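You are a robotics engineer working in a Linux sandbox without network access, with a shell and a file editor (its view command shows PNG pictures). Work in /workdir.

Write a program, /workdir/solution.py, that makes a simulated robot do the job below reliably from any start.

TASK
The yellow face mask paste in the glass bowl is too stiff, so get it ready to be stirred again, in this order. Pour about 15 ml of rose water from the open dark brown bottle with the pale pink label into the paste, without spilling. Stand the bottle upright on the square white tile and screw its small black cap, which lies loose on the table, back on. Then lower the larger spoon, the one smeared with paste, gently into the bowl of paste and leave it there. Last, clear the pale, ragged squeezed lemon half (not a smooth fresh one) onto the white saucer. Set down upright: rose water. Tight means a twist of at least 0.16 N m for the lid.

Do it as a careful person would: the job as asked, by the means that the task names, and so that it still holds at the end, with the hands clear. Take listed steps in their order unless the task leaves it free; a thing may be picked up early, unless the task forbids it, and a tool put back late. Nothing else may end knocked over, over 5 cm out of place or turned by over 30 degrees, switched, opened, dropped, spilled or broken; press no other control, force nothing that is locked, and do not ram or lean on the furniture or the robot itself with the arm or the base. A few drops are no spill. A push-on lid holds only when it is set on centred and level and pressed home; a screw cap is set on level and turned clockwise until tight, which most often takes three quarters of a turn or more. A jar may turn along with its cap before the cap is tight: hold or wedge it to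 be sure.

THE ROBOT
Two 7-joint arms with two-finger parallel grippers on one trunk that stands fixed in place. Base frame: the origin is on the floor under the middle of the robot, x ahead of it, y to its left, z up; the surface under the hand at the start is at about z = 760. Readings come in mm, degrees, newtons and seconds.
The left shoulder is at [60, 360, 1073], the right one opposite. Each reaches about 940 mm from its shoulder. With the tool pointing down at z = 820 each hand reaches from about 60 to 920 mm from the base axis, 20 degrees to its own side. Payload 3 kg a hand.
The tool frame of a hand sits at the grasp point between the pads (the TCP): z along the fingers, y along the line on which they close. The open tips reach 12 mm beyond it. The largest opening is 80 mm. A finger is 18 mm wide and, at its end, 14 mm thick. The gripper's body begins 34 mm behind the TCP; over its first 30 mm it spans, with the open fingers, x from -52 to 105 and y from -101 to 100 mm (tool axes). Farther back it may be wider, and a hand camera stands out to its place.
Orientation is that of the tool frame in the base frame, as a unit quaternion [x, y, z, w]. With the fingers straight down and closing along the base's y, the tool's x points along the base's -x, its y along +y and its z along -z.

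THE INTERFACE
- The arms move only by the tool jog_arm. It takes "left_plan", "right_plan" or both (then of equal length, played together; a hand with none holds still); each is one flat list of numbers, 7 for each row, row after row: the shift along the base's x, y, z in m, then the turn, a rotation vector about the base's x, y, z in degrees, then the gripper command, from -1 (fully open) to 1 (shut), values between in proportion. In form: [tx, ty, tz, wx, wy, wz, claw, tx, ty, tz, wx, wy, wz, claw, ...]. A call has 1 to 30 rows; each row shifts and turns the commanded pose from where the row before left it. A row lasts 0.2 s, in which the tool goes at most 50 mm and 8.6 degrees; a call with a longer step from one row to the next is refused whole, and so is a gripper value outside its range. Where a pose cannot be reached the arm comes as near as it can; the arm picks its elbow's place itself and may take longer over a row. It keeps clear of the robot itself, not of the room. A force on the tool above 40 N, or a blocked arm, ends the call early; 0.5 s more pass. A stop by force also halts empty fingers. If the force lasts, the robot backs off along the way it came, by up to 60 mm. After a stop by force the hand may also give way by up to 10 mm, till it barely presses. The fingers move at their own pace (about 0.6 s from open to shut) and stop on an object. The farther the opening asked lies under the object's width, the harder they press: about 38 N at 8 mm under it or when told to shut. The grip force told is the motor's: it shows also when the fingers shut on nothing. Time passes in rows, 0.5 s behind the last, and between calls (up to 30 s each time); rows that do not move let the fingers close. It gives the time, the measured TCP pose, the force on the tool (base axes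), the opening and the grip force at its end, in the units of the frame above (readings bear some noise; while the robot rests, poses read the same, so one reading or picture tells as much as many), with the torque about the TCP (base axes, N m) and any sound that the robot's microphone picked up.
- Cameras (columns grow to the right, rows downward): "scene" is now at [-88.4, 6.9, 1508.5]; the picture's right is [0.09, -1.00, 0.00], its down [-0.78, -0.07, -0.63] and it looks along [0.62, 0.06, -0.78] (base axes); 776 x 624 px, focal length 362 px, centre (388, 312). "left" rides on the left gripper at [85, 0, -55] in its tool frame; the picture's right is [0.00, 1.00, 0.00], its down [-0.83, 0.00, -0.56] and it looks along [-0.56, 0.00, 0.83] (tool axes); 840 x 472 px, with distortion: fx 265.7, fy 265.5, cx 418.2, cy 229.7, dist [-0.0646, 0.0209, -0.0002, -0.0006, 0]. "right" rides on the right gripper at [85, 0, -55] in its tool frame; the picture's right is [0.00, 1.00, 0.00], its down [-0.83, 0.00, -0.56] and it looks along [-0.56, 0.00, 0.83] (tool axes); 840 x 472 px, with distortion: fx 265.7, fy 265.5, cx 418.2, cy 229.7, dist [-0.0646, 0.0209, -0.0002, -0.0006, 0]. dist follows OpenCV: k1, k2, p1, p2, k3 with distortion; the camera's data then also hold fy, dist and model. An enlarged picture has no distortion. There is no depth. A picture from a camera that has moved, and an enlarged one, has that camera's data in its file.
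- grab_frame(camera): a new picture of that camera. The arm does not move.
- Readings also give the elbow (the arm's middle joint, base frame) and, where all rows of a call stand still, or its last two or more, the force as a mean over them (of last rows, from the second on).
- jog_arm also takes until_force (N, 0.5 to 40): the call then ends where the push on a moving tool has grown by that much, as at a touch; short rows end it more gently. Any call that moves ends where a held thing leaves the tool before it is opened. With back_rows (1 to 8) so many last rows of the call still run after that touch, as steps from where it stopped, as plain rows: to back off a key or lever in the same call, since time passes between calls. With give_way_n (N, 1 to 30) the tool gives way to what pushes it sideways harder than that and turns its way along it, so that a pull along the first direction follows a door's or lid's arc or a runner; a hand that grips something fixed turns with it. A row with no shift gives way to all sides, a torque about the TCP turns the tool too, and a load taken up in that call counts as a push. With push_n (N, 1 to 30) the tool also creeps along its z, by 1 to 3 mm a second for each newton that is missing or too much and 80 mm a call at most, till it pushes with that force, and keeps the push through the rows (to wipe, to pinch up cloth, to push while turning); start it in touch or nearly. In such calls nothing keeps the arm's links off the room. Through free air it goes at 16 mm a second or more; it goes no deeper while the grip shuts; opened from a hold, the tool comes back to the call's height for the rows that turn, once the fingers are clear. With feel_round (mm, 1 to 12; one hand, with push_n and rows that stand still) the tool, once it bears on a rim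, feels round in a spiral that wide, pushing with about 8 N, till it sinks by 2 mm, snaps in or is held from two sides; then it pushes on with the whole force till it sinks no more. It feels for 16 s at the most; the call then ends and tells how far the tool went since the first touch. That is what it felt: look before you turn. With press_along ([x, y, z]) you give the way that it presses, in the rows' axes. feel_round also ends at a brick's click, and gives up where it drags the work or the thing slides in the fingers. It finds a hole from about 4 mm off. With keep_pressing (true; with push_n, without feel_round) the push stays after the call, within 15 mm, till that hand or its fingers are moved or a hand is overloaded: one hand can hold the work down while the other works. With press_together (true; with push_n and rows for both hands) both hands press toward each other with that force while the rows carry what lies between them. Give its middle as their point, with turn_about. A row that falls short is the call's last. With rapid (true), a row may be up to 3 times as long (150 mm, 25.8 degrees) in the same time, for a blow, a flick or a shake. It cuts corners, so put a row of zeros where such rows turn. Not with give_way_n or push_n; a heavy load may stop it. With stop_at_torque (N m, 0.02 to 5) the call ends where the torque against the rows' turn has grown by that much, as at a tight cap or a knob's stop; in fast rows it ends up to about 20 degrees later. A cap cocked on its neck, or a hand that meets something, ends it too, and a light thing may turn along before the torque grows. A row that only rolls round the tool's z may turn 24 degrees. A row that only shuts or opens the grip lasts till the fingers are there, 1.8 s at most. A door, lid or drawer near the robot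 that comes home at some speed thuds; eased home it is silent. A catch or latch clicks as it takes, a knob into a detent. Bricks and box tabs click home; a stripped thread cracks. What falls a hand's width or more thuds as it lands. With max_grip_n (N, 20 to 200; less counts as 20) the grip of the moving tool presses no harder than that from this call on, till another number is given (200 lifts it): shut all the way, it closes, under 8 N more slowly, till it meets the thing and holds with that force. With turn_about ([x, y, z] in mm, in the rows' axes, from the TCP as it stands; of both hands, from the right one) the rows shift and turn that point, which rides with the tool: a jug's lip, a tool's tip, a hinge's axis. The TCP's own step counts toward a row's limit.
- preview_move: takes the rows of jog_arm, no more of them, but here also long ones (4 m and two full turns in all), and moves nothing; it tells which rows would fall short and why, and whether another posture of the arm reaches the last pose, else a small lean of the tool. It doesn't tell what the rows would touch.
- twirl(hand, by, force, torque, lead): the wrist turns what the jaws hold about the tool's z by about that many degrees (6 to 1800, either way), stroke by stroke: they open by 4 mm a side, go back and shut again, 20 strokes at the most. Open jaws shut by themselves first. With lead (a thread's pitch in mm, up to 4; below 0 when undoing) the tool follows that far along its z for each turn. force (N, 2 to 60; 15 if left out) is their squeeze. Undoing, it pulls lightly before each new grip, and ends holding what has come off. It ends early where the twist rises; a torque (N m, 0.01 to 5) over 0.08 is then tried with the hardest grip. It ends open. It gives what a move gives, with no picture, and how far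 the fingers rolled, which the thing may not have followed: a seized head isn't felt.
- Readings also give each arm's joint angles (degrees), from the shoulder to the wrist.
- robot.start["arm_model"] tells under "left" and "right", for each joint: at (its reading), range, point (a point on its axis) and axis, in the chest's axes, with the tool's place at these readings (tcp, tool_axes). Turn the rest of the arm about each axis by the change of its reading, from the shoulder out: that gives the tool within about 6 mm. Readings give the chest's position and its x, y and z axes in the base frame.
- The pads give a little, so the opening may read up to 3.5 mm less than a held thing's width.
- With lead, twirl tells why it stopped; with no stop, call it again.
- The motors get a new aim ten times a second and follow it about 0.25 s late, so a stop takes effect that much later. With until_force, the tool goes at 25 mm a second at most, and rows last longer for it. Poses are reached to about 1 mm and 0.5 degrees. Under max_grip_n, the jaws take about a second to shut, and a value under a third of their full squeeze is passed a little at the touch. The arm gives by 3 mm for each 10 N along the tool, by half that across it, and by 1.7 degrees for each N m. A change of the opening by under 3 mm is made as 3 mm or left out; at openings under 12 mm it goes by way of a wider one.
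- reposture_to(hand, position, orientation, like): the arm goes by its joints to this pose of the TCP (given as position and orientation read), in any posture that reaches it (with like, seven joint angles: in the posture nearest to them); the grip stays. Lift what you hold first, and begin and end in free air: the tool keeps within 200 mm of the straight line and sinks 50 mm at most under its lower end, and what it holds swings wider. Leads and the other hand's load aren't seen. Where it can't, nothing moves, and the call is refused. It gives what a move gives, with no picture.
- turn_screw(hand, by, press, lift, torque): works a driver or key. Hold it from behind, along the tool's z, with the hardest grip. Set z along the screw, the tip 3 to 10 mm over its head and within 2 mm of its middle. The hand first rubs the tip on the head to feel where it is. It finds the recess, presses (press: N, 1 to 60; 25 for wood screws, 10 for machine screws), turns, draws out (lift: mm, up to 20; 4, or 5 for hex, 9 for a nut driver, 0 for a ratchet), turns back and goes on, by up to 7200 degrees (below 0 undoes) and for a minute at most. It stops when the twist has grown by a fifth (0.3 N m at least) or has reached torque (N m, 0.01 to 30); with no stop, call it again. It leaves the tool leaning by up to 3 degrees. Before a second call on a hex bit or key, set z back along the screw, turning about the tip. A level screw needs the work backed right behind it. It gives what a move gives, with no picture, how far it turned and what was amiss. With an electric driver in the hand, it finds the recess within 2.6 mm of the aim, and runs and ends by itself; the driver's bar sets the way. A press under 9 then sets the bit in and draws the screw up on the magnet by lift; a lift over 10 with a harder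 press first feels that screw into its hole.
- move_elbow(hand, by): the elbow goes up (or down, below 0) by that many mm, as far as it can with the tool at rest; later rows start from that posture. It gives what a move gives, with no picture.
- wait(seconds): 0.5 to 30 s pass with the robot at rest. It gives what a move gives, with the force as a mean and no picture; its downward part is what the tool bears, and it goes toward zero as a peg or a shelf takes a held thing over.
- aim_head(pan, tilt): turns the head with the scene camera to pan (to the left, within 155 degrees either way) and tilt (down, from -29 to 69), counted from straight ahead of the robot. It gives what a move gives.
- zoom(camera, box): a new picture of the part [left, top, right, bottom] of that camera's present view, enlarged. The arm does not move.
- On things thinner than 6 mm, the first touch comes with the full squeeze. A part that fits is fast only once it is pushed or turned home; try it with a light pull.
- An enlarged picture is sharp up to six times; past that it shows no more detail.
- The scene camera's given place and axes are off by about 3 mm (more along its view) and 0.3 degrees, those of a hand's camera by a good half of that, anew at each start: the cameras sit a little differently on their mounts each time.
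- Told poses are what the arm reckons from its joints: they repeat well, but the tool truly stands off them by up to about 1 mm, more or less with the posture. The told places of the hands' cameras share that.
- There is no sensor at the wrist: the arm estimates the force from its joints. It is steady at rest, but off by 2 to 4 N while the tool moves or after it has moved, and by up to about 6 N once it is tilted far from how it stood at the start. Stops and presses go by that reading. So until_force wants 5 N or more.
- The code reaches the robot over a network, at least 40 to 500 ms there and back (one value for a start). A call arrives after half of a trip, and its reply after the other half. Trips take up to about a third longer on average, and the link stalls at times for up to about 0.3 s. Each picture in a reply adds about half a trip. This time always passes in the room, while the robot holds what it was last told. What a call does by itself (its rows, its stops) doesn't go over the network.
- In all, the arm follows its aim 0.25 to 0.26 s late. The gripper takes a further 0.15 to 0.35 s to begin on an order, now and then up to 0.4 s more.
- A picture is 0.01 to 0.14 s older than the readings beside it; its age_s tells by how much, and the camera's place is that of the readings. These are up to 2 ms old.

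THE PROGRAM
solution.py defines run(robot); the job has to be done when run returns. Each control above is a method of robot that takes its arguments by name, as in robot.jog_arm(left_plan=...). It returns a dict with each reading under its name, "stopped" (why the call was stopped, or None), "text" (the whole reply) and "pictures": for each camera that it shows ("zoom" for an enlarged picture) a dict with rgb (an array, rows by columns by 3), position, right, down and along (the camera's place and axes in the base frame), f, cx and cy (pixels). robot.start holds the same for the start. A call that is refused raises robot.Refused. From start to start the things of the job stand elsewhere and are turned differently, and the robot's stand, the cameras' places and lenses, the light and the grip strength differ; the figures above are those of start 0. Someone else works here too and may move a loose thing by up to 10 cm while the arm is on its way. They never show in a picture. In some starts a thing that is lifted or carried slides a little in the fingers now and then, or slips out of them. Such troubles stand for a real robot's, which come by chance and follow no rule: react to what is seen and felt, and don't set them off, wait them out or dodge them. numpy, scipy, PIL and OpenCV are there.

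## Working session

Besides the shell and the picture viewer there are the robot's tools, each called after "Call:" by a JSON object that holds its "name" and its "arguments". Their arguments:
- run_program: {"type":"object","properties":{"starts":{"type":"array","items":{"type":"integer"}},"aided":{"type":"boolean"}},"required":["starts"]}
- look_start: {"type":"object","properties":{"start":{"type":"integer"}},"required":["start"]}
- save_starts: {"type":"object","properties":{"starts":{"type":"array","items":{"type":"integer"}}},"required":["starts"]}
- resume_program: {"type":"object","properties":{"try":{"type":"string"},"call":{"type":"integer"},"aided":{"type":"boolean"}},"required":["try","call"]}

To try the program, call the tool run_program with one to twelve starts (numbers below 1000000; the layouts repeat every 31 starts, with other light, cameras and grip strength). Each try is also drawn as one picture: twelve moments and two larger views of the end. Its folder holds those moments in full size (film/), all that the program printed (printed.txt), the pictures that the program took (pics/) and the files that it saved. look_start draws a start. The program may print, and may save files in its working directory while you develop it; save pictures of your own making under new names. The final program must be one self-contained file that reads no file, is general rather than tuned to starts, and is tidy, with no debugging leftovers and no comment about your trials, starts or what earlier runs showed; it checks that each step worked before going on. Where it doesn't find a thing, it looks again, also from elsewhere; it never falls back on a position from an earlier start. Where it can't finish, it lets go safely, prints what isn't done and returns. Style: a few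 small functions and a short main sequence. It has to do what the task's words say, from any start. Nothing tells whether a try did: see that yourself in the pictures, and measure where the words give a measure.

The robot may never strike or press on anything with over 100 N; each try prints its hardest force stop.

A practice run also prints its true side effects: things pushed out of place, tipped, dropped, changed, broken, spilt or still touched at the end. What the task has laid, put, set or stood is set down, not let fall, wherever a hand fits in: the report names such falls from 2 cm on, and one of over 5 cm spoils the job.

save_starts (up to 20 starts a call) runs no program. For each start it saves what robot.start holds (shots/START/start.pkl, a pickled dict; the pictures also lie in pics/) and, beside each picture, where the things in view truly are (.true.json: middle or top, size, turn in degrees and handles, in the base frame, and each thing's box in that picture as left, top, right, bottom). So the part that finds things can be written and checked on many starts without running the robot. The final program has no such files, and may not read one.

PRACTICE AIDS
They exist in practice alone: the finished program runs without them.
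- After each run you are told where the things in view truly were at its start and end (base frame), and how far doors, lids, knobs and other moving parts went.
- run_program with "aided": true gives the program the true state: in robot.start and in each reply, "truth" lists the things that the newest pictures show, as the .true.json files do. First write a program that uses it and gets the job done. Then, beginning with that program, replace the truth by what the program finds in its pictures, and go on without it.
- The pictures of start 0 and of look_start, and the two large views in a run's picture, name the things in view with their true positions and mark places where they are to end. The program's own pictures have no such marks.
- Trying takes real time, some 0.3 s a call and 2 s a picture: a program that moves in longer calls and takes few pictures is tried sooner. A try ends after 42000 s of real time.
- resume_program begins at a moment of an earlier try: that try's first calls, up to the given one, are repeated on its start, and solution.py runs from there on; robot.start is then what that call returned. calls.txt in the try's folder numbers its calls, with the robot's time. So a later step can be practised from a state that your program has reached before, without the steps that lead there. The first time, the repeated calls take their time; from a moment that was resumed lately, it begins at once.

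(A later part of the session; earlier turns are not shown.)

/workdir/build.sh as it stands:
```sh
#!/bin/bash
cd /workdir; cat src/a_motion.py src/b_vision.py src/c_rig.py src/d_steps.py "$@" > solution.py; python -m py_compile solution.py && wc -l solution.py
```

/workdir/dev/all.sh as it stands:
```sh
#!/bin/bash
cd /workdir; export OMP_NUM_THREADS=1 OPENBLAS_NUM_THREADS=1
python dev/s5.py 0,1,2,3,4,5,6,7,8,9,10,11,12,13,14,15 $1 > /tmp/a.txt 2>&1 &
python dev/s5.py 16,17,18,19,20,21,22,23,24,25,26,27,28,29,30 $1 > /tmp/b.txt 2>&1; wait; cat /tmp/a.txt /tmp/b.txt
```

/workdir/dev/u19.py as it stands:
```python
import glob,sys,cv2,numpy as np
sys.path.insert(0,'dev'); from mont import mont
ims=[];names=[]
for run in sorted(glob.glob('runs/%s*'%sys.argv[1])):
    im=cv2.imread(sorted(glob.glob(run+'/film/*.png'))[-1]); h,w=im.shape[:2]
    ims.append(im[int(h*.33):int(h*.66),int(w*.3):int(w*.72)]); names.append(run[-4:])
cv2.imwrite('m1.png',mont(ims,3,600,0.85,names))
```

Call:
{"name": "resume_program", "arguments": {"try": "058_start1100", "call": 287}}

```text
start 1100: the program ran to its end; ended at 750 s after 139 calls; force stops 0; side effects: none; picture: runs/059_start1100/film.png
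truly, at the start (base frame, mm): rose water bottle middle [431.0, -128.0, 811.0], turned 102.0 degrees; glass mixing bowl middle [812.0, -84.0, 784.0], turned 22.0 degrees; white test tile middle [658.0, -213.0, 763.0], turned -76.0 degrees; dessert spoon middle [489.0, 281.0, 767.0], turned -143.0 degrees; squeezed lemon half middle [618.0, 75.0, 775.0]; saucer middle [710.0, 251.0, 770.0], turned 69.0 degrees; dial middle [465.0, 435.0, 808.0], turned to 0.0 degrees (shut 0.0, open 355.0); empty glass bowl middle [625.0, 425.0, 784.0], turned 90.0 degrees; kitchen timer middle [465.0, 435.0, 777.0], turned 70.0 degrees; teaspoon middle [485.0, -485.0, 767.0], turned 98.0 degrees; lid middle [615.0, 550.0, 842.0], turned 90.0 degrees; lid middle [355.0, -505.0, 841.0], turned 110.0 degrees; fresh lemon half middle [785.0, -405.0, 774.0]; lid middle [440.0, -40.0, 770.0], turned 90.0 degrees; small glass jar middle [615.0, 550.0, 803.0], turned 90.0 degrees; cornflour tub middle [355.0, -505.0, 801.0], turned 110.0 degrees
truly, at the end (base frame, mm): rose water bottle middle [658.0, -216.0, 818.0], turned 115.0 degrees; glass mixing bowl middle [812.0, -84.0, 784.0], turned 22.0 degrees; white test tile middle [658.0, -213.0, 763.0], turned -76.0 degrees; dessert spoon middle [768.0, -90.0, 810.0], turned 10.0 degrees; squeezed lemon half middle [713.0, 250.0, 779.0]; saucer middle [710.0, 251.0, 770.0], turned 69.0 degrees; lid middle [355.0, -505.0, 841.0], turned 110.0 degrees; dial middle [465.0, 435.0, 808.0], turned to 0.0 degrees (shut 0.0, open 355.0); lid middle [360.0, -625.0, 852.0], turned 125.0 degrees; cornflour tub middle [355.0, -505.0, 801.0], turned 110.0 degrees; kitchen timer middle [465.0, 435.0, 777.0], turned 70.0 degrees; lid middle [475.0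, -635.0, 829.0], turned 130.0 degrees; teaspoon middle [485.0, -485.0, 767.0], turned 98.0 degrees; lid middle [615.0, 550.0, 842.0], turned 90.0 degrees; honey jar middle [360.0, -625.0, 808.0], turned 125.0 degrees; kitchen scale middle [415.0, 585.0, 769.0], turned 90.0 degrees
truly, parts that move: dial turns from 0 (shut) to 355 (open) degrees: 0 at the start, 0 to 0 on the way, 0 at the end; kitchen scale tare button slides from 0 (shut) to 2 (open) mm: -0 at the start, -0 to -0 on the way, -0 at the end
Trying to lay the spoon in the bowl: there is no free way for the hand

SPOON (array([594. , 344.2, 772.7]), 9.2) [-1.4  0.3  3.8] [0.2 0.  0.7]

SPOON (array([544.5, -59. , 775.2]), 9.2) [ 1.2 -1.8  2.4] [ 0.2 -0.4 -2. ]
[True, True]
```

```bash
cd /workdir && ./build.sh && python dev/unused.py; rm -rf src_060; cp -r src src_060; md5sum solution.py; (ERR=4,-3,0 dev/all.sh > /tmp/all.txt 2>&1 &)
```

```text
1357 solution.py
longest line 140 over 140: 0 longest function 22
[]
fc3376351d6de46500872bb09484e56d  solution.py
```

Call:
{"name": "run_program", "arguments": {"starts": [1105,1108,1112,1113,1114,1115,1119,1125,1129,1131,1137,1141]}}

```text
start 1105: the program ran to its end; ended at 952 s after 577 calls; force stops 0; side effects: none; picture: runs/060_start1105/film.png
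truly, at the start (base frame, mm): rose water bottle middle [591.0, 100.0, 811.0], turned 167.0 degrees; glass mixing bowl middle [771.0, -102.0, 784.0], turned 31.0 degrees; white test tile middle [640.0, -284.0, 763.0], turned -33.0 degrees; dessert spoon middle [498.0, 272.0, 767.0], turned 140.0 degrees; squeezed lemon half middle [718.0, 75.0, 775.0]; saucer middle [889.0, 210.0, 770.0], turned -26.0 degrees; dial middle [565.0, 435.0, 808.0], turned to 0.0 degrees (shut 0.0, open 355.0); kitchen timer middle [565.0, 435.0, 777.0], turned 70.0 degrees; empty glass bowl middle [725.0, 425.0, 784.0], turned 90.0 degrees; lid middle [715.0, 550.0, 842.0], turned 90.0 degrees; lid middle [540.0, -40.0, 770.0], turned 90.0 degrees; small glass jar middle [715.0, 550.0, 803.0], turned 90.0 degrees; kitchen scale middle [515.0, 585.0, 769.0], turned 90.0 degrees; lid middle [455.0, -505.0, 841.0], turned 110.0 degrees; teaspoon middle [585.0, -485.0, 767.0], turned 98.0 degrees
truly, at the end (base frame, mm): rose water bottle middle [641.0, -286.0, 818.0], turned 143.0 degrees; glass mixing bowl middle [771.0, -102.0, 784.0], turned 32.0 degrees; white test tile middle [640.0, -284.0, 763.0], turned -33.0 degrees; dessert spoon middle [801.0, -135.0, 810.0], turned 132.0 degrees; squeezed lemon half middle [878.0, 205.0, 779.0]; saucer middle [889.0, 211.0, 770.0], turned -26.0 degrees; lid middle [455.0, -505.0, 841.0], turned 110.0 degrees; lid middle [460.0, -625.0, 852.0], turned 125.0 degrees; cornflour tub middle [455.0, -505.0, 801.0], turned 110.0 degrees; dial middle [565.0, 435.0, 808.0], turned to 0.0 degrees (shut 0.0, open 355.0); honey jar middle [460.0, -625.0, 808.0], turned 125.0 degrees; kitchen timer middle [565.0, 435.0, 777.0], turned 70.0 degrees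; lid middle [641.0, -286.0, 863.0], turned 149.0 degrees; lid middle [575.0, -635.0, 829.0], turned 130.0 degrees; kitchen scale middle [515.0, 585.0, 769.0], turned 90.0 degrees; teaspoon middle [585.0, -485.0, 767.0], turned 98.0 degrees
truly, parts that move: dial turns from 0 (shut) to 355 (open) degrees: 0 at the start, 0 to 0 on the way, 0 at the end; kitchen scale tare button slides from 0 (shut) to 2 (open) mm: -0 at the start, -0 to -0 on the way, -0 at the end
Trying to pour the rose water: the bottle does not sit right in the fingers
Trying to pour the rose water: the bottle does not sit right in the fingers
Trying to pour the rose water: the bottle does not sit right in the fingers
Trying to lay the spoon in the bowl: the right arm has stopped in row 4 (right hand): the held thing left the tool; the commanded pose is now the measured one
Trying to lay the spoon in the bowl: the right arm has stopped in row 7 (right hand): the held thing left the tool; the commanded pose is now the measured one
Done.

start 1108: the program ran to its end; ended at 607 s after 404 calls; force stops 0; side effects: none; picture: runs/060_start1108/film.png
truly, at the start (base frame, mm): rose water bottle middle [782.0, -244.0, 811.0], turned 168.0 degrees; glass mixing bowl middle [890.0, -108.0, 784.0], turned 101.0 degrees; white test tile middle [577.0, -199.0, 763.0], turned -39.0 degrees; dessert spoon middle [527.0, 173.0, 767.0], turned 8.0 degrees; squeezed lemon half middle [718.0, 75.0, 775.0]; saucer middle [911.0, 164.0, 770.0], turned 6.0 degrees; lid middle [455.0, -505.0, 841.0], turned 110.0 degrees; teaspoon middle [585.0, -485.0, 767.0], turned 98.0 degrees; dial middle [565.0, 435.0, 808.0], turned to 0.0 degrees (shut 0.0, open 355.0); cornflour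 tub middle [455.0, -505.0, 801.0], turned 110.0 degrees; lid middle [540.0, -40.0, 770.0], turned 90.0 degrees; kitchen timer middle [565.0, 435.0, 777.0], turned 70.0 degrees; lid middle [575.0, -635.0, 829.0], turned 130.0 degrees; lid middle [460.0, -625.0, 852.0], turned 125.0 degrees; lemon juicer middle [710.0, -600.0, 797.0], turned 120.0 degrees; turmeric jar middle [575.0, -635.0, 796.0], turned 130.0 degrees
truly, at the end (base frame, mm): rose water bottle middle [579.0, -197.0, 818.0], turned -175.0 degrees; glass mixing bowl middle [890.0, -108.0, 784.0], turned 101.0 degrees; white test tile middle [577.0, -199.0, 763.0], turned -39.0 degrees; dessert spoon middle [848.0, -133.0, 803.0], turned 31.0 degrees; squeezed lemon half middle [897.0, 164.0, 779.0]; saucer middle [909.0, 163.0, 770.0], turned 6.0 degrees; lid middle [455.0, -505.0, 841.0], turned 110.0 degrees; lid middle [460.0, -625.0, 852.0], turned 125.0 degrees; cornflour tub middle [455.0, -505.0, 801.0], turned 110.0 degrees; dial middle [565.0, 435.0, 808.0], turned to 0.0 degrees (shut 0.0, open 355.0); honey jar middle [460.0, -625.0, 808.0], turned 125.0 degrees; kitchen timer middle [565.0, 435.0, 777.0], turned 70.0 degrees; lid middle [575.0, -635.0, 829.0], turned 130.0 degrees; lid middle [578.0, -197.0, 863.0], turned 151.0 degrees; kitchen scale middle [515.0, 585.0, 769.0], turned 90.0 degrees; teaspoon middle [585.0, -485.0, 767.0], turned 98.0 degrees
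truly, parts that move: dial turns from 0 (shut) to 355 (open) degrees: 0 at the start, 0 to 0 on the way, 0 at the end; kitchen scale tare button slides from 0 (shut) to 2 (open) mm: -0 at the start, -0 to -0 on the way, -0 at the end
Trying to pour the rose water: the bottle does not sit right in the fingers
While clearing the hands: the right hand fell short of its aim
Trying to screw the cap on: the left arm has stopped in row 4 (left hand): the held thing left the tool; the commanded pose is now the measured one
Done.

start 1112: the program ran to its end; ended at 410 s after 275 calls; force stops 0; side effects: none; picture: runs/060_start1112/film.png
truly, at the start (base frame, mm): rose water bottle middle [397.0, -166.0, 811.0], turned 74.0 degrees; glass mixing bowl middle [688.0, -211.0, 784.0], turned -52.0 degrees; white test tile middle [499.0, -159.0, 763.0], turned -96.0 degrees; dessert spoon middle [376.0, 101.0, 767.0], turned -90.0 degrees; squeezed lemon half middle [568.0, 25.0, 775.0]; saucer middle [639.0, 184.0, 770.0], turned -116.0 degrees; teaspoon middle [435.0, -535.0, 767.0], turned 98.0 degrees; lid middle [305.0, -555.0, 841.0], turned 110.0 degrees; empty glass bowl middle [575.0, 375.0, 784.0], turned 90.0 degrees; fresh lemon half middle [735.0, -455.0, 774.0]; lemon juicer middle [560.0, -650.0, 797.0], turned 120.0 degrees; lid middle [425.0, -685.0, 829.0], turned 130.0 degrees; cornflour tub middle [305.0, -555.0, 801.0], turned 110.0 degrees; fresh lemon half middle [756.0, -545.0, 773.0]; turmeric jar middle [425.0, -685.0, 796.0], turned 130.0 degrees; lid middle [310.0, -675.0, 852.0], turned 125.0 degrees
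truly, at the end (base frame, mm): rose water bottle middle [498.0, -160.0, 818.0], turned 66.0 degrees; glass mixing bowl middle [688.0, -211.0, 784.0], turned -52.0 degrees; white test tile middle [499.0, -159.0, 763.0], turned -96.0 degrees; dessert spoon middle [707.0, -165.0, 803.0], turned -110.0 degrees; squeezed lemon half middle [641.0, 185.0, 779.0]; saucer middle [640.0, 184.0, 770.0], turned -117.0 degrees; lid middle [305.0, -555.0, 841.0], turned 110.0 degrees; dial middle [415.0, 385.0, 808.0], turned to 0.0 degrees (shut 0.0, open 355.0); lid middle [565.0, 500.0, 842.0], turned 90.0 degrees; kitchen timer middle [415.0, 385.0, 777.0], turned 70.0 degrees; cornflour tub middle [305.0, -555.0, 801.0], turned 110.0 degrees; teaspoon middle [435.0, -535.0, 767.0], turned 98.0 degrees; kitchen scale middle [365.0, 535.0, 769.0], turned 90.0 degrees; lid middle [310.0, -675.0, 852.0], turned 125.0 degrees; small glass jar middle [565.0, 500.0, 803.0], turned 90.0 degrees; kitchen scale tare button middle [451.0, 590.0, 779.0], slid to -0.0 (shut 0.0, open 2.0)
truly, parts that move: dial turns from 0 (shut) to 355 (open) degrees: 0 at the start, 0 to 0 on the way, 0 at the end; kitchen scale tare button slides from 0 (shut) to 2 (open) mm: -0 at the start, -0 to -0 on the way, -0 at the end
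Done.

start 1113: the program ran to its end; ended at 425 s after 278 calls; force stops 0; side effects: none; picture: runs/060_start1113/film.png
truly, at the start (base frame, mm): rose water bottle middle [731.0, -128.0, 811.0], turned -5.0 degrees; glass mixing bowl middle [826.0, -197.0, 784.0], turned -92.0 degrees; white test tile middle [479.0, -354.0, 763.0], turned 69.0 degrees; dessert spoon middle [439.0, 103.0, 767.0], turned 123.0 degrees; squeezed lemon half middle [668.0, -25.0, 775.0]; saucer middle [885.0, 9.0, 770.0], turned 178.0 degrees; dial middle [515.0, 335.0, 808.0], turned to 0.0 degrees (shut 0.0, open 355.0); kitchen timer middle [515.0, 335.0, 777.0], turned 70.0 degrees; empty glass bowl middle [675.0, 325.0, 784.0], turned 90.0 degrees; lid middle [490.0, -140.0, 770.0], turned 90.0 degrees; lid middle [405.0, -605.0, 841.0], turned 110.0 degrees; lid middle [665.0, 450.0, 842.0], turned 90.0 degrees; cornflour tub middle [405.0, -605.0, 801.0], turned 110.0 degrees; teaspoon middle [535.0, -585.0, 767.0], turned 98.0 degrees; small glass jar middle [665.0, 450.0, 803.0], turned 90.0 degrees
truly, at the end (base frame, mm): rose water bottle middle [480.0, -356.0, 818.0], turned -75.0 degrees; glass mixing bowl middle [826.0, -197.0, 784.0], turned -92.0 degrees; white test tile middle [479.0, -354.0, 763.0], turned 69.0 degrees; dessert spoon middle [875.0, -196.0, 803.0], turned -180.0 degrees; squeezed lemon half middle [861.0, 21.0, 781.0]; saucer middle [882.0, 10.0, 770.0], turned 178.0 degrees; lid middle [480.0, -356.0, 863.0], turned 160.0 degrees; lid middle [405.0, -605.0, 841.0], turned 110.0 degrees; dial middle [515.0, 335.0, 808.0], turned to 0.0 degrees (shut 0.0, open 355.0); kitchen scale middle [465.0, 485.0, 769.0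], turned 90.0 degrees; cornflour tub middle [405.0, -605.0, 801.0], turned 110.0 degrees; kitchen timer middle [515.0, 335.0, 777.0], turned 70.0 degrees; lid middle [665.0, 450.0, 842.0], turned 90.0 degrees; kitchen scale tare button middle [551.0, 540.0, 779.0], slid to -0.0 (shut 0.0, open 2.0); lid middle [410.0, -725.0, 852.0], turned 125.0 degrees; teaspoon middle [535.0, -585.0, 767.0], turned 98.0 degrees
truly, parts that move: dial turns from 0 (shut) to 355 (open) degrees: 0 at the start, 0 to 0 on the way, 0 at the end; kitchen scale tare button slides from 0 (shut) to 2 (open) mm: -0 at the start, -0 to -0 on the way, -0 at the end
Done.

start 1114: the program ran to its end; ended at 606 s after 332 calls; force stops 0; side effects: none; picture: runs/060_start1114/film.png
truly, at the start (base frame, mm): rose water bottle middle [605.0, -199.0, 811.0], turned -38.0 degrees; glass mixing bowl middle [750.0, -108.0, 784.0], turned -157.0 degrees; white test tile middle [526.0, -103.0, 763.0], turned -87.0 degrees; dessert spoon middle [463.0, 175.0, 767.0], turned -49.0 degrees; squeezed lemon half middle [718.0, 126.0, 775.0]; saucer middle [874.0, 258.0, 770.0], turned 172.0 degrees; lid middle [455.0, -455.0, 841.0], turned 110.0 degrees; teaspoon middle [585.0, -435.0, 767.0], turned 98.0 degrees; lid middle [540.0, 10.0, 770.0], turned 90.0 degrees; dial middle [565.0, 485.0, 808.0], turned to 0.0 degrees (shut 0.0, open 355.0); cornflour tub middle [455.0, -455.0, 801.0], turned 110.0 degrees; kitchen timer middle [565.0, 485.0, 777.0], turned 70.0 degrees; lid middle [575.0, -585.0, 829.0], turned 130.0 degrees; empty glass bowl middle [725.0, 475.0, 784.0], turned 90.0 degrees; lid middle [460.0, -575.0, 852.0], turned 125.0 degrees
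truly, at the end (base frame, mm): rose water bottle middle [527.0, -103.0, 818.0], turned -45.0 degrees; glass mixing bowl middle [750.0, -108.0, 784.0], turned -157.0 degrees; white test tile middle [526.0, -103.0, 763.0], turned -87.0 degrees; dessert spoon middle [798.0, -98.0, 803.0], turned -170.0 degrees; squeezed lemon half middle [871.0, 260.0, 779.0]; saucer middle [874.0, 258.0, 770.0], turned 172.0 degrees; lid middle [455.0, -455.0, 841.0], turned 110.0 degrees; lid middle [460.0, -575.0, 852.0], turned 125.0 degrees; cornflour tub middle [455.0, -455.0, 801.0], turned 110.0 degrees; honey jar middle [460.0, -575.0, 808.0], turned 125.0 degrees; dial middle [565.0, 485.0, 808.0], turned to 0.0 degrees (shut 0.0, open 355.0); lid middle [575.0, -585.0, 829.0], turned 130.0 degrees; kitchen timer middle [565.0, 485.0, 777.0], turned 70.0 degrees; turmeric jar middle [575.0, -585.0, 796.0], turned 130.0 degrees; teaspoon middle [585.0, -435.0, 767.0], turned 98.0 degrees; kitchen scale middle [515.0, 635.0, 769.0], turned 90.0 degrees
truly, parts that move: dial turns from 0 (shut) to 355 (open) degrees: 0 at the start, 0 to 0 on the way, 0 at the end
Trying to lay the spoon in the bowl: the right arm has stopped in row 7 (right hand): the held thing left the tool; the commanded pose is now the measured one
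Done.

start 1115: the program ran to its end; ended at 458 s after 278 calls; force stops 0; side effects: none; picture: runs/060_start1115/film.png
truly, at the start (base frame, mm): rose water bottle middle [537.0, -218.0, 811.0], turned 163.0 degrees; glass mixing bowl middle [706.0, -135.0, 784.0], turned -159.0 degrees; white test tile middle [396.0, -185.0, 763.0], turned -117.0 degrees; dessert spoon middle [412.0, 135.0, 767.0], turned 84.0 degrees; squeezed lemon half middle [618.0, 75.0, 775.0]; saucer middle [728.0, 234.0, 770.0], turned -53.0 degrees; teaspoon middle [485.0, -485.0, 767.0], turned 98.0 degrees; fresh lemon half middle [785.0, -405.0, 774.0]; dial middle [465.0, 435.0, 808.0], turned to 0.0 degrees (shut 0.0, open 355.0); lid middle [355.0, -505.0, 841.0], turned 110.0 degrees; empty glass bowl middle [625.0, 425.0, 784.0], turned 90.0 degrees; lemon juicer middle [610.0, -600.0, 797.0], turned 120.0 degrees; kitchen timer middle [465.0, 435.0, 777.0], turned 70.0 degrees; lid middle [475.0, -635.0, 829.0], turned 130.0 degrees; lid middle [440.0, -40.0, 770.0], turned 90.0 degrees; fresh lemon half middle [805.0, -495.0, 773.0]
truly, at the end (base frame, mm): rose water bottle middle [395.0, -185.0, 818.0], turned 173.0 degrees; glass mixing bowl middle [706.0, -135.0, 784.0], turned -159.0 degrees; white test tile middle [396.0, -185.0, 763.0], turned -117.0 degrees; dessert spoon middle [731.0, -177.0, 803.0], turned 122.0 degrees; squeezed lemon half middle [730.0, 232.0, 779.0]; saucer middle [728.0, 234.0, 770.0], turned -53.0 degrees; lid middle [355.0, -505.0, 841.0], turned 110.0 degrees; dial middle [465.0, 435.0, 808.0], turned to 0.0 degrees (shut 0.0, open 355.0); lid middle [360.0, -625.0, 852.0], turned 125.0 degrees; cornflour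 tub middle [355.0, -505.0, 801.0], turned 110.0 degrees; kitchen timer middle [465.0, 435.0, 777.0], turned 70.0 degrees; lid middle [475.0, -635.0, 829.0], turned 130.0 degrees; lid middle [395.0, -185.0, 863.0], turned 160.0 degrees; teaspoon middle [485.0, -485.0, 767.0], turned 98.0 degrees; lid middle [615.0, 550.0, 842.0], turned 90.0 degrees; honey jar middle [360.0, -625.0, 808.0], turned 125.0 degrees
truly, parts that move: dial turns from 0 (shut) to 355 (open) degrees: 0 at the start, 0 to 0 on the way, 0 at the end; kitchen scale tare button slides from 0 (shut) to 2 (open) mm: -0 at the start, -0 to -0 on the way, -0 at the end
Done.

start 1119: the program ran to its end; ended at 507 s after 287 calls; force stops 0; side effects: none; picture: runs/060_start1119/film.png
truly, at the start (base frame, mm): rose water bottle middle [373.0, -97.0, 811.0], turned -30.0 degrees; glass mixing bowl middle [771.0, -71.0, 784.0], turned -132.0 degrees; white test tile middle [519.0, -190.0, 763.0], turned 81.0 degrees; dessert spoon middle [396.0, 273.0, 767.0], turned -35.0 degrees; squeezed lemon half middle [568.0, 125.0, 775.0]; saucer middle [765.0, 193.0, 770.0], turned -170.0 degrees; lid middle [390.0, 10.0, 770.0], turned 90.0 degrees; fresh lemon half middle [735.0, -355.0, 774.0]; empty glass bowl middle [575.0, 475.0, 784.0], turned 90.0 degrees; dial middle [415.0, 485.0, 808.0], turned to 0.0 degrees (shut 0.0, open 355.0); kitchen timer middle [415.0, 485.0, 777.0], turned 70.0 degrees; teaspoon middle [435.0, -435.0, 767.0], turned 98.0 degrees
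truly, at the end (base frame, mm): rose water bottle middle [519.0, -188.0, 818.0], turned -25.0 degrees; glass mixing bowl middle [771.0, -71.0, 784.0], turned -132.0 degrees; white test tile middle [519.0, -190.0, 763.0], turned 81.0 degrees; dessert spoon middle [796.0, -113.0, 803.0], turned 120.0 degrees; squeezed lemon half middle [766.0, 196.0, 779.0]; saucer middle [765.0, 193.0, 770.0], turned -170.0 degrees; lid middle [305.0, -455.0, 841.0], turned 110.0 degrees; lid middle [310.0, -575.0, 852.0], turned 125.0 degrees; dial middle [415.0, 485.0, 808.0], turned to 0.0 degrees (shut 0.0, open 355.0); lid middle [425.0, -585.0, 829.0], turned 130.0 degrees; cornflour tub middle [305.0, -455.0, 801.0], turned 110.0 degrees; kitchen timer middle [415.0, 485.0, 777.0], turned 70.0 degrees; teaspoon middle [435.0, -435.0, 767.0], turned 98.0 degrees; lid middle [565.0, 600.0, 842.0], turned 90.0 degrees; honey jar middle [310.0, -575.0, 808.0], turned 125.0 degrees; turmeric jar middle [425.0, -585.0, 796.0], turned 130.0 degrees
truly, parts that move: dial turns from 0 (shut) to 355 (open) degrees: 0 at the start, 0 to 0 on the way, 0 at the end; kitchen scale tare button slides from 0 (shut) to 2 (open) mm: -0 at the start, -0 to -0 on the way, -0 at the end
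Done.

start 1125: the program ran to its end; ended at 457 s after 286 calls; force stops 0; side effects: none; picture: runs/060_start1125/film.png
truly, at the start (base frame, mm): rose water bottle middle [557.0, -31.0, 811.0], turned -62.0 degrees; glass mixing bowl middle [852.0, -106.0, 784.0], turned -126.0 degrees; white test tile middle [475.0, -225.0, 763.0], turned 71.0 degrees; dessert spoon middle [433.0, 155.0, 767.0], turned -142.0 degrees; squeezed lemon half middle [618.0, 75.0, 775.0]; saucer middle [668.0, 268.0, 770.0], turned -10.0 degrees; fresh lemon half middle [785.0, -405.0, 774.0]; lid middle [440.0, -40.0, 770.0], turned 90.0 degrees; dial middle [465.0, 435.0, 808.0], turned to 0.0 degrees (shut 0.0, open 355.0); teaspoon middle [485.0, -485.0, 767.0], turned 98.0 degrees; kitchen timer middle [465.0, 435.0, 777.0], turned 70.0 degrees; fresh lemon half middle [805.0, -495.0, 773.0]; empty glass bowl middle [625.0, 425.0, 784.0], turned 90.0 degrees; lid middle [355.0, -505.0, 841.0], turned 110.0 degrees
truly, at the end (base frame, mm): rose water bottle middle [477.0, -224.0, 818.0], turned -63.0 degrees; glass mixing bowl middle [852.0, -106.0, 784.0], turned -126.0 degrees; white test tile middle [475.0, -225.0, 763.0], turned 71.0 degrees; dessert spoon middle [815.0, -74.0, 803.0], turned -40.0 degrees; squeezed lemon half middle [670.0, 267.0, 779.0]; saucer middle [668.0, 268.0, 770.0], turned -10.0 degrees; lid middle [355.0, -505.0, 841.0], turned 110.0 degrees; dial middle [465.0, 435.0, 808.0], turned to 0.0 degrees (shut 0.0, open 355.0); lid middle [360.0, -625.0, 852.0], turned 125.0 degrees; cornflour tub middle [355.0, -505.0, 801.0], turned 110.0 degrees; lid middle [477.0, -224.0, 863.0], turned 169.0 degrees; kitchen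 timer middle [465.0, 435.0, 777.0], turned 70.0 degrees; lid middle [475.0, -635.0, 829.0], turned 130.0 degrees; teaspoon middle [485.0, -485.0, 767.0], turned 98.0 degrees; lid middle [615.0, 550.0, 842.0], turned 90.0 degrees; honey jar middle [360.0, -625.0, 808.0], turned 125.0 degrees
truly, parts that move: dial turns from 0 (shut) to 355 (open) degrees: 0 at the start, 0 to 0 on the way, 0 at the end; kitchen scale tare button slides from 0 (shut) to 2 (open) mm: -0 at the start, -0 to -0 on the way, -0 at the end
Done.

start 1129: the program ran to its end; ended at 428 s after 276 calls; force stops 0; side effects: none; picture: runs/060_start1129/film.png
truly, at the start (base frame, mm): rose water bottle middle [655.0, -112.0, 811.0], turned -118.0 degrees; glass mixing bowl middle [583.0, 106.0, 784.0], turned 90.0 degrees; white test tile middle [533.0, -128.0, 763.0], turned -38.0 degrees; dessert spoon middle [545.0, 301.0, 767.0], turned -54.0 degrees; squeezed lemon half middle [718.0, 125.0, 775.0]; saucer middle [877.0, 80.0, 770.0], turned -98.0 degrees; lid middle [455.0, -455.0, 841.0], turned 110.0 degrees; teaspoon middle [585.0, -435.0, 767.0], turned 98.0 degrees; cornflour tub middle [455.0, -455.0, 801.0], turned 110.0 degrees; dial middle [565.0, 485.0, 808.0], turned to 0.0 degrees (shut 0.0, open 355.0); lid middle [575.0, -585.0, 829.0], turned 130.0 degrees; fresh lemon half middle [885.0, -355.0, 774.0]; empty glass bowl middle [725.0, 475.0, 784.0], turned 90.0 degrees; lid middle [460.0, -575.0, 852.0], turned 125.0 degrees; lemon juicer middle [710.0, -550.0, 797.0], turned 120.0 degrees; kitchen timer middle [565.0, 485.0, 777.0], turned 70.0 degrees
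truly, at the end (base frame, mm): rose water bottle middle [532.0, -127.0, 818.0], turned -126.0 degrees; glass mixing bowl middle [583.0, 106.0, 784.0], turned 90.0 degrees; white test tile middle [533.0, -128.0, 763.0], turned -38.0 degrees; dessert spoon middle [560.0, 149.0, 803.0], turned -60.0 degrees; squeezed lemon half middle [865.0, 81.0, 779.0]; saucer middle [876.0, 80.0, 770.0], turned -98.0 degrees; lid middle [455.0, -455.0, 841.0], turned 110.0 degrees; lid middle [460.0, -575.0, 852.0], turned 125.0 degrees; cornflour tub middle [455.0, -455.0, 801.0], turned 110.0 degrees; honey jar middle [460.0, -575.0, 808.0], turned 125.0 degrees; dial middle [565.0, 485.0, 808.0], turned to 0.0 degrees (shut 0.0, open 355.0); lid middle [575.0, -585.0, 829.0], turned 130.0 degrees; kitchen timer middle [565.0, 485.0, 777.0], turned 70.0 degrees; teaspoon middle [585.0, -435.0, 767.0], turned 98.0 degrees; turmeric jar middle [575.0, -585.0, 796.0], turned 130.0 degrees; kitchen scale middle [515.0, 635.0, 769.0], turned 90.0 degrees
truly, parts that move: dial turns from 0 (shut) to 355 (open) degrees: 0 at the start, 0 to 0 on the way, 0 at the end
Done.

start 1131: the program ran to its end; ended at 583 s after 394 calls; force stops 0; side effects: none; picture: runs/060_start1131/film.png
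truly, at the start (base frame, mm): rose water bottle middle [431.0, -128.0, 811.0], turned 102.0 degrees; glass mixing bowl middle [812.0, -84.0, 784.0], turned 22.0 degrees; white test tile middle [658.0, -213.0, 763.0], turned -76.0 degrees; dessert spoon middle [489.0, 281.0, 767.0], turned -143.0 degrees; squeezed lemon half middle [618.0, 75.0, 775.0]; saucer middle [710.0, 251.0, 770.0], turned 69.0 degrees; lid middle [355.0, -505.0, 841.0], turned 110.0 degrees; dial middle [465.0, 435.0, 808.0], turned to 0.0 degrees (shut 0.0, open 355.0); teaspoon middle [485.0, -485.0, 767.0], turned 98.0 degrees; kitchen timer middle [465.0, 435.0, 777.0], turned 70.0 degrees; cornflour tub middle [355.0, -505.0, 801.0], turned 110.0 degrees; empty glass bowl middle [625.0, 425.0, 784.0], turned 90.0 degrees; lid middle [440.0, -40.0, 770.0], turned 90.0 degrees; lid middle [615.0, 550.0, 842.0], turned 90.0 degrees; lid middle [475.0, -635.0, 829.0], turned 130.0 degrees; lid middle [360.0, -625.0, 852.0], turned 125.0 degrees
truly, at the end (base frame, mm): rose water bottle middle [659.0, -214.0, 818.0], turned 114.0 degrees; glass mixing bowl middle [812.0, -84.0, 784.0], turned 22.0 degrees; white test tile middle [658.0, -213.0, 763.0], turned -76.0 degrees; dessert spoon middle [858.0, -66.0, 803.0], turned -160.0 degrees; squeezed lemon half middle [710.0, 248.0, 779.0]; saucer middle [710.0, 251.0, 770.0], turned 69.0 degrees; lid middle [355.0, -505.0, 841.0], turned 110.0 degrees; dial middle [465.0, 435.0, 808.0], turned to 0.0 degrees (shut 0.0, open 355.0); lid middle [360.0, -625.0, 852.0], turned 125.0 degrees; cornflour tub middle [355.0, -505.0, 801.0], turned 110.0 degrees; kitchen timer middle [465.0, 435.0, 777.0], turned 70.0 degrees; lid middle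 [475.0, -635.0, 829.0], turned 130.0 degrees; teaspoon middle [485.0, -485.0, 767.0], turned 98.0 degrees; lid middle [615.0, 550.0, 842.0], turned 90.0 degrees; honey jar middle [360.0, -625.0, 808.0], turned 125.0 degrees; kitchen scale middle [415.0, 585.0, 769.0], turned 90.0 degrees
truly, parts that move: dial turns from 0 (shut) to 355 (open) degrees: 0 at the start, 0 to 0 on the way, 0 at the end; kitchen scale tare button slides from 0 (shut) to 2 (open) mm: -0 at the start, -0 to -0 on the way, -0 at the end
Trying to pour the rose water: the bottle does not sit right in the fingers
Trying to stand the bottle on the tile: the tile is no longer to be seen where it was
Done.

start 1137: the program ran to its end; ended at 425 s after 283 calls; force stops 0; side effects: none; picture: runs/060_start1137/film.png
truly, at the start (base frame, mm): rose water bottle middle [362.0, -141.0, 811.0], turned -78.0 degrees; glass mixing bowl middle [706.0, 25.0, 784.0], turned 142.0 degrees; white test tile middle [609.0, -188.0, 763.0], turned 58.0 degrees; dessert spoon middle [346.0, 185.0, 767.0], turned -90.0 degrees; squeezed lemon half middle [568.0, 125.0, 775.0]; saucer middle [802.0, 225.0, 770.0], turned -64.0 degrees; lid middle [390.0, 10.0, 770.0], turned 90.0 degrees; fresh lemon half middle [735.0, -355.0, 774.0]; dial middle [415.0, 485.0, 808.0], turned to 0.0 degrees (shut 0.0, open 355.0); empty glass bowl middle [575.0, 475.0, 784.0], turned 90.0 degrees; teaspoon middle [435.0, -435.0, 767.0], turned 98.0 degrees; kitchen timer middle [415.0, 485.0, 777.0], turned 70.0 degrees; lid middle [305.0, -455.0, 841.0], turned 110.0 degrees; fresh lemon half middle [755.0, -445.0, 773.0]; lemon juicer middle [560.0, -550.0, 797.0], turned 120.0 degrees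; lid middle [425.0, -585.0, 829.0], turned 130.0 degrees
truly, at the end (base frame, mm): rose water bottle middle [607.0, -188.0, 818.0], turned -88.0 degrees; glass mixing bowl middle [706.0, 25.0, 784.0], turned 142.0 degrees; white test tile middle [609.0, -188.0, 763.0], turned 58.0 degrees; dessert spoon middle [752.0, 9.0, 803.0], turned 160.0 degrees; squeezed lemon half middle [800.0, 224.0, 779.0]; saucer middle [802.0, 225.0, 770.0], turned -64.0 degrees; lid middle [305.0, -455.0, 841.0], turned 110.0 degrees; lid middle [310.0, -575.0, 852.0], turned 125.0 degrees; dial middle [415.0, 485.0, 808.0], turned to 0.0 degrees (shut 0.0, open 355.0); lid middle [425.0, -585.0, 829.0], turned 130.0 degrees; cornflour tub middle [305.0, -455.0, 801.0], turned 110.0 degrees; kitchen timer middle [415.0, 485.0, 777.0], turned 70.0 degrees; teaspoon middle [435.0, -435.0, 767.0], turned 98.0 degrees; lid middle [565.0, 600.0, 842.0], turned 90.0 degrees; honey jar middle [310.0, -575.0, 808.0], turned 125.0 degrees; turmeric jar middle [425.0, -585.0, 796.0], turned 130.0 degrees
truly, parts that move: dial turns from 0 (shut) to 355 (open) degrees: 0 at the start, 0 to 0 on the way, 0 at the end; kitchen scale tare button slides from 0 (shut) to 2 (open) mm: -0 at the start, -0 to -0 on the way, -0 at the end
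Done.

start 1141: the program ran to its end; ended at 510 s after 276 calls; force stops 0; side effects: none; picture: runs/060_start1141/film.png
truly, at the start (base frame, mm): rose water bottle middle [318.0, -113.0, 811.0], turned 64.0 degrees; glass mixing bowl middle [743.0, -140.0, 784.0], turned 57.0 degrees; white test tile middle [475.0, -124.0, 763.0], turned 1.0 degrees; dessert spoon middle [369.0, 83.0, 767.0], turned 149.0 degrees; squeezed lemon half middle [568.0, 25.0, 775.0]; saucer middle [713.0, 118.0, 770.0], turned -167.0 degrees; empty glass bowl middle [575.0, 375.0, 784.0], turned 90.0 degrees; lid middle [305.0, -555.0, 841.0], turned 110.0 degrees; lid middle [390.0, -90.0, 770.0], turned 90.0 degrees; teaspoon middle [435.0, -535.0, 767.0], turned 98.0 degrees; dial middle [415.0, 385.0, 808.0], turned to 0.0 degrees (shut 0.0, open 355.0)
truly, at the end (base frame, mm): rose water bottle middle [476.0, -124.0, 818.0], turned 35.0 degrees; glass mixing bowl middle [743.0, -140.0, 784.0], turned 57.0 degrees; white test tile middle [475.0, -124.0, 763.0], turned 1.0 degrees; dessert spoon middle [792.0, -139.0, 803.0], turned 179.0 degrees; squeezed lemon half middle [715.0, 116.0, 779.0]; saucer middle [713.0, 118.0, 770.0], turned -167.0 degrees; lid middle [305.0, -555.0, 841.0], turned 110.0 degrees; dial middle [415.0, 385.0, 808.0], turned to 0.0 degrees (shut 0.0, open 355.0); lid middle [565.0, 500.0, 842.0], turned 90.0 degrees; kitchen timer middle [415.0, 385.0, 777.0], turned 70.0 degrees; cornflour tub middle [305.0, -555.0, 801.0], turned 110.0 degrees; kitchen scale middle [365.0, 535.0, 769.0], turned 90.0 degrees; teaspoon middle [435.0, -535.0, 767.0], turned 98.0 degrees; lid middle [310.0, -675.0, 852.0], turned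 125.0 degrees; small glass jar middle [565.0, 500.0, 803.0], turned 90.0 degrees; kitchen scale tare button middle [451.0, 590.0, 779.0], slid to -0.0 (shut 0.0, open 2.0)
truly, parts that move: dial turns from 0 (shut) to 355 (open) degrees: 0 at the start, 0 to 0 on the way, 0 at the end; kitchen scale tare button slides from 0 (shut) to 2 (open) mm: -0 at the start, -0 to -0 on the way, -0 at the end
Done.
```

```bash
cd /workdir && md5sum solution.py && wc -l solution.py && python dev/u9.py 060; python dev/u19.py 060; grep -c "FAILED\|Traceback" /tmp/all.txt; ls
```

```text
fc3376351d6de46500872bb09484e56d  solution.py
1357 solution.py
1105 65.1 (m9.0) 4.3[w4.9 l0.1] | tile 3.7 ml 13.5
1108 59.3 (m9.0) 2.8[w3.9 l0.2] | tile 3.1 ml 14.7
1112 46.7 (m9.0) 7.5[w6.7 l-0.3] (m13.8) 12.8[w13.6 l0.3] | tile 12.9 ml 15.0
1113 48.0 (m9.0) 7.2[w8.1 l0.4] (m14.0) 13.5[w14.1 l0.3] | tile 14.4 ml 16.8
1114 56.6 (m9.0) 10.6[w11.3 l0.2] (m11.9) 11.0[w12.1 l0.3] (m13.1) 14.8[w16.3 l0.3] | tile 15.1 ml 17.6
1115 58.2 (m9.0) 5.9[w6.8 l0.2] (m14.2) 12.1[w11.0 l-0.3] | tile 11.9 ml 13.9
1119 51.0 (m9.0) 9.2[w10.5 l0.3] (m12.8) 12.8[w13.7 l0.3] | tile 13.1 ml 15.2
1125 57.8 (m9.0) 9.6[w9.8 l0.0] (m12.5) 11.5[w12.2 l0.1] | tile 11.2 ml 13.0
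1129 55.3 (m9.0) 9.0[w8.5 l-0.0] (m12.9) 11.9[w12.4 l0.2] | tile 11.4 ml 13.3
1131 50.6 (m9.0) 12.1[w12.6 l-0.0] | tile 12.1 ml 14.1
1137 46.1 (m9.0) 10.0[w11.2 l0.4] (m12.3) 15.2[w16.2 l0.3] | tile 15.0 ml 17.5
1141 54.6 (m9.0) 9.7[w10.2 l0.1] (m12.5) 12.5[w12.6 l0.0] | tile 11.7 ml 13.6
0
__pycache__
build.sh
dev
log.txt
m1.png
m2.png
m3.png
pics
runs
shots
solution.py
src
src_026
src_035
src_036
src_038
src_039
src_040
src_043
src_049
src_051
src_057
src_060
start0
```

View /workdir/m1.png

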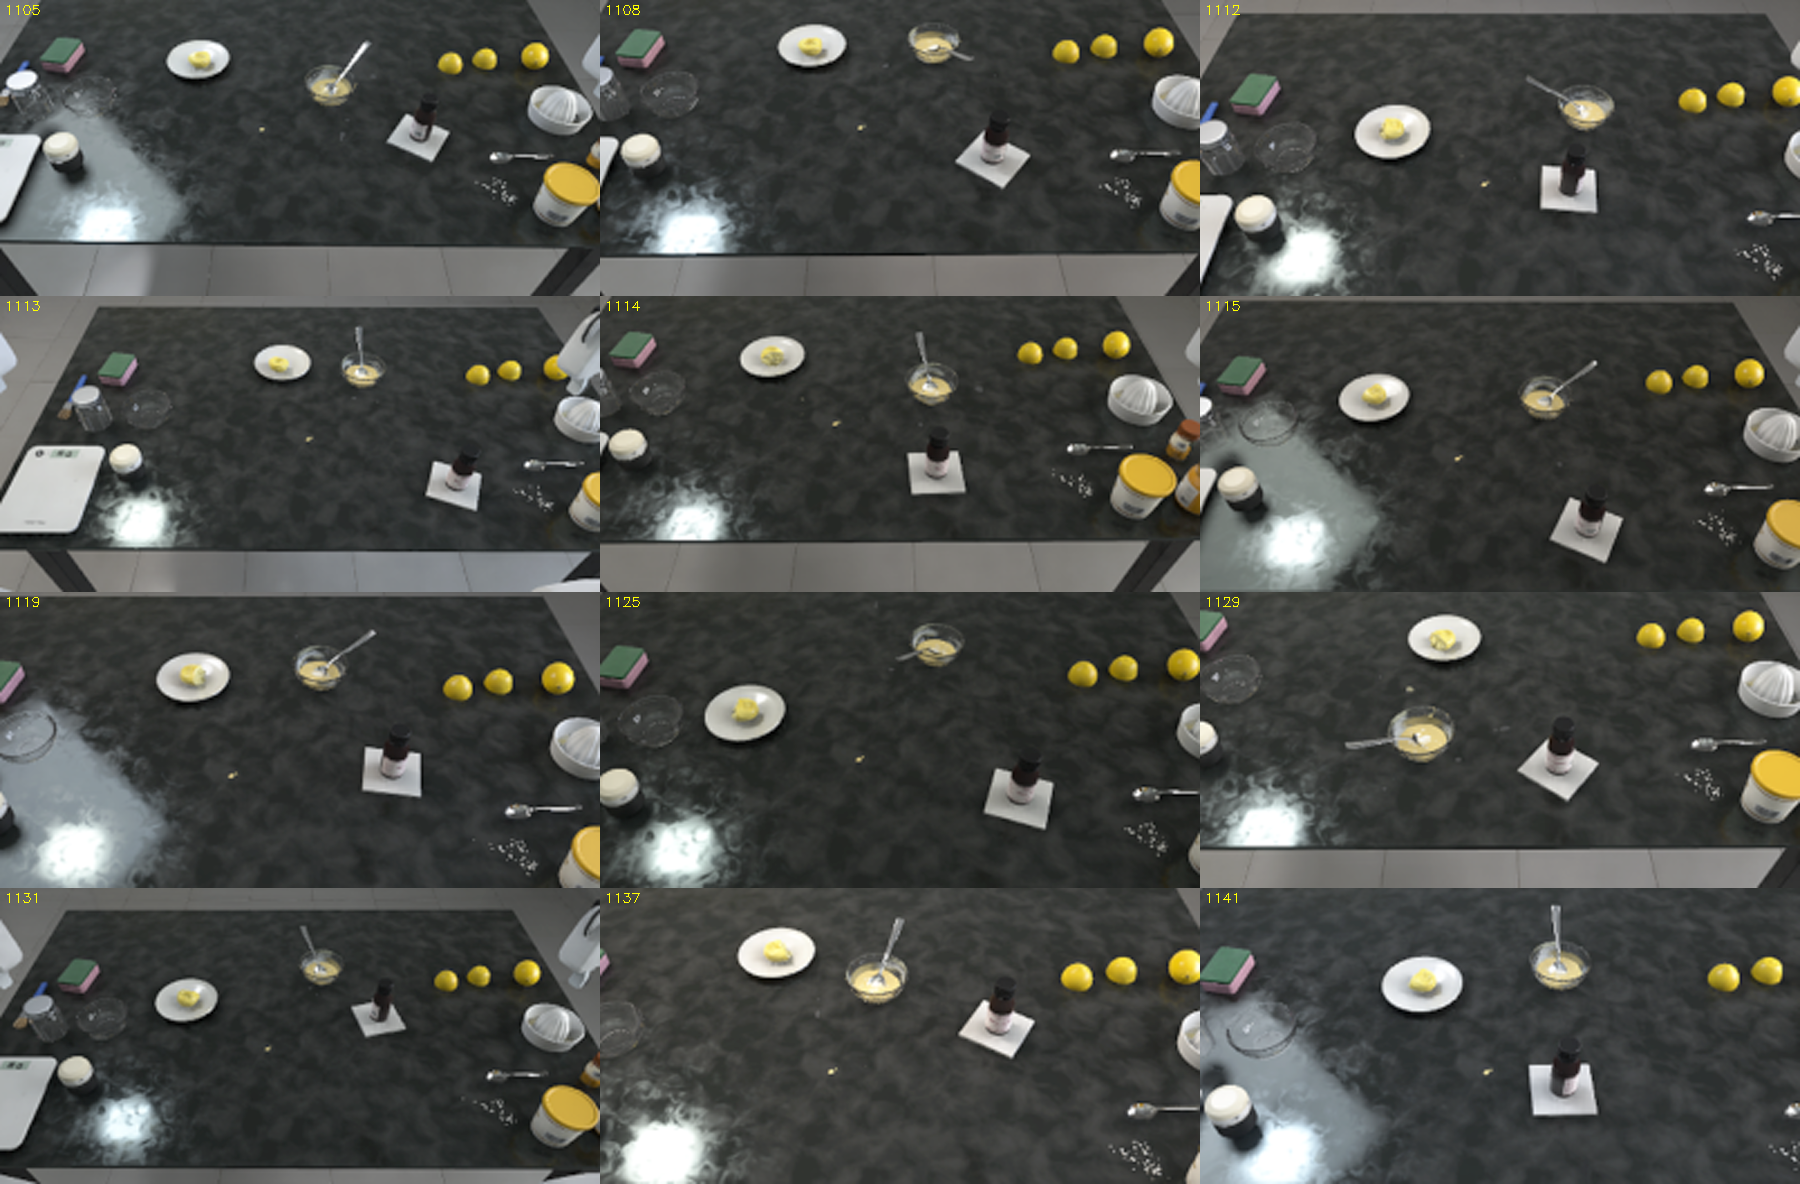

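```bash
cd /workdir && cat dev/u9.py; ls runs | tail -5; ls runs/060*; cat /tmp/all.txt | tail -5; wc -l /tmp/all.txt
```

```text
exec(open('dev/u2.py').read().split("if __name__=='__main__':\n  D")[0])
cv2.setNumThreads(1)
dr=lambda d:56.9+d/2.6
for run in sorted(sum((glob.glob('runs/%s*'%a) for a in sys.argv[1:]),[])):
    R_=list(rings(run)); f0=R_[1][1]['f']; D=[]; T=[]; first=None
    for i,(f,p,g,pos,R) in enumerate(R_):
        if abs(p['f']/f0-1)>0.02: continue
        n=R_[i+1] if i+1<len(R_) else None
        isd=n and n[1]['f']>1.7*f0 and np.linalg.norm(n[3]-pos)<1
        if not isd and not (867<g[2]<873): continue
        c,s=fit(p,g,np.outer((11.5,13.55),CIRCLE),10,0.15,1.25,rim_cue)
        if not isd: T.append(liquid_depth(reframed(p,c,np.eye(3)))); continue
        if g[2]<873: R0=R; D=[]
        ax=R@R0.T; lean=np.degrees(ax[:,2]@unit(R[:,2]*(1,1,0)))
        D.append((liquid_depth(reframed(n[1],c,ax)),liquid_depth(reframed(n[1],c,np.eye(3))),lean)); first=first or D[0][0]
    D=np.array(D); d=D[1:,0]+D[0,0]-D[1,0]; goal=d[0]+12.885; bias=0; o=['%.1f'%d[0]]
    for k in range(1,len(d)):
        lack=goal-d[k-1]; a=dr(d[k-1]+(0.7 if lack>8 else 1)*lack)+bias; sur=a-bias-dr(d[k]); 
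        o.append('(m%.1f) %.1f[w%.1f l%.1f]'%(2.6*(a-56.9)-d[0],d[k]-d[0],D[k+1,1]-D[1,1],D[k+1,2])); bias=min(bias+0.6*sur,k/2)
    print(run[14:],*o,'| tile %.1f'%(np.median(T)-d[0]),'ml %.1f'%(1.164*(np.nanmedian(T)-first)),flush=True)
060_start1125
060_start1129
060_start1131
060_start1137
060_start1141
runs/060_start1105:
calls.txt
film
film.png
pics
printed.txt
solution.py

runs/060_start1108:
calls.txt
film
film.png
pics
printed.txt
solution.py

runs/060_start1112:
calls.txt
film
film.png
pics
printed.txt
solution.py

runs/060_start1113:
calls.txt
film
film.png
pics
printed.txt
solution.py

runs/060_start1114:
calls.txt
film
film.png
pics
printed.txt
solution.py

runs/060_start1115:
calls.txt
film
film.png
pics
printed.txt
solution.py

runs/060_start1119:
calls.txt
film
film.png
pics
printed.txt
solution.py

runs/060_start1125:
calls.txt
film
film.png
pics
printed.txt
solution.py

runs/060_start1129:
calls.txt
film
film.png
pics
printed.txt
solution.py

runs/060_start1131:
calls.txt
film
film.png
pics
printed.txt
solution.py

runs/060_start1137:
calls.txt
film
film.png
pics
printed.txt
solution.py

runs/060_start1141:
calls.txt
film
film.png
pics
printed.txt
solution.py
26 reach.plan:r-0.01 tilt:r0.47 yaw-10/c0.5 tilt:r0.47 yaw-10/c0.3 REPOSTURE right reach.plan:r0.97 reach.plan:l0.81 REPOSTURE left reach.plan:l0.48 Slay:l0.49 REPOSTURE left 
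27 reach.plan:r0.98 tilt:r0.92 yaw110/c0.0 tilt:r0.92 yaw110/c0.0 reach.plan:r0.97 reach.plan:l0.79 REPOSTURE left 
28 reach.plan:r0.82 tilt:r0.92 yaw-20/c0.0 tilt:r0.92 yaw-20/c0.0 REPOSTURE right reach.plan:r0.97 reach.plan:l0.81 REPOSTURE left Slay:r0.96 REPOSTURE right lemon_laying:l0.67 lemon_laying:l0.67 
29 reach.plan:r0.89 tilt:r0.91 yaw100/c0.0 tilt:r0.79 yaw100/c0.0 REPOSTURE right reach.plan:r0.97 reach.plan:l0.30 REPOSTURE right 
30 tilt:r0.92 yaw110/c0.0 tilt:r0.92 yaw110/c0.0 REPOSTURE right reach.plan:r0.97 reach.plan:l0.81 REPOSTURE left REPOSTURE right 
31 /tmp/all.txt
```

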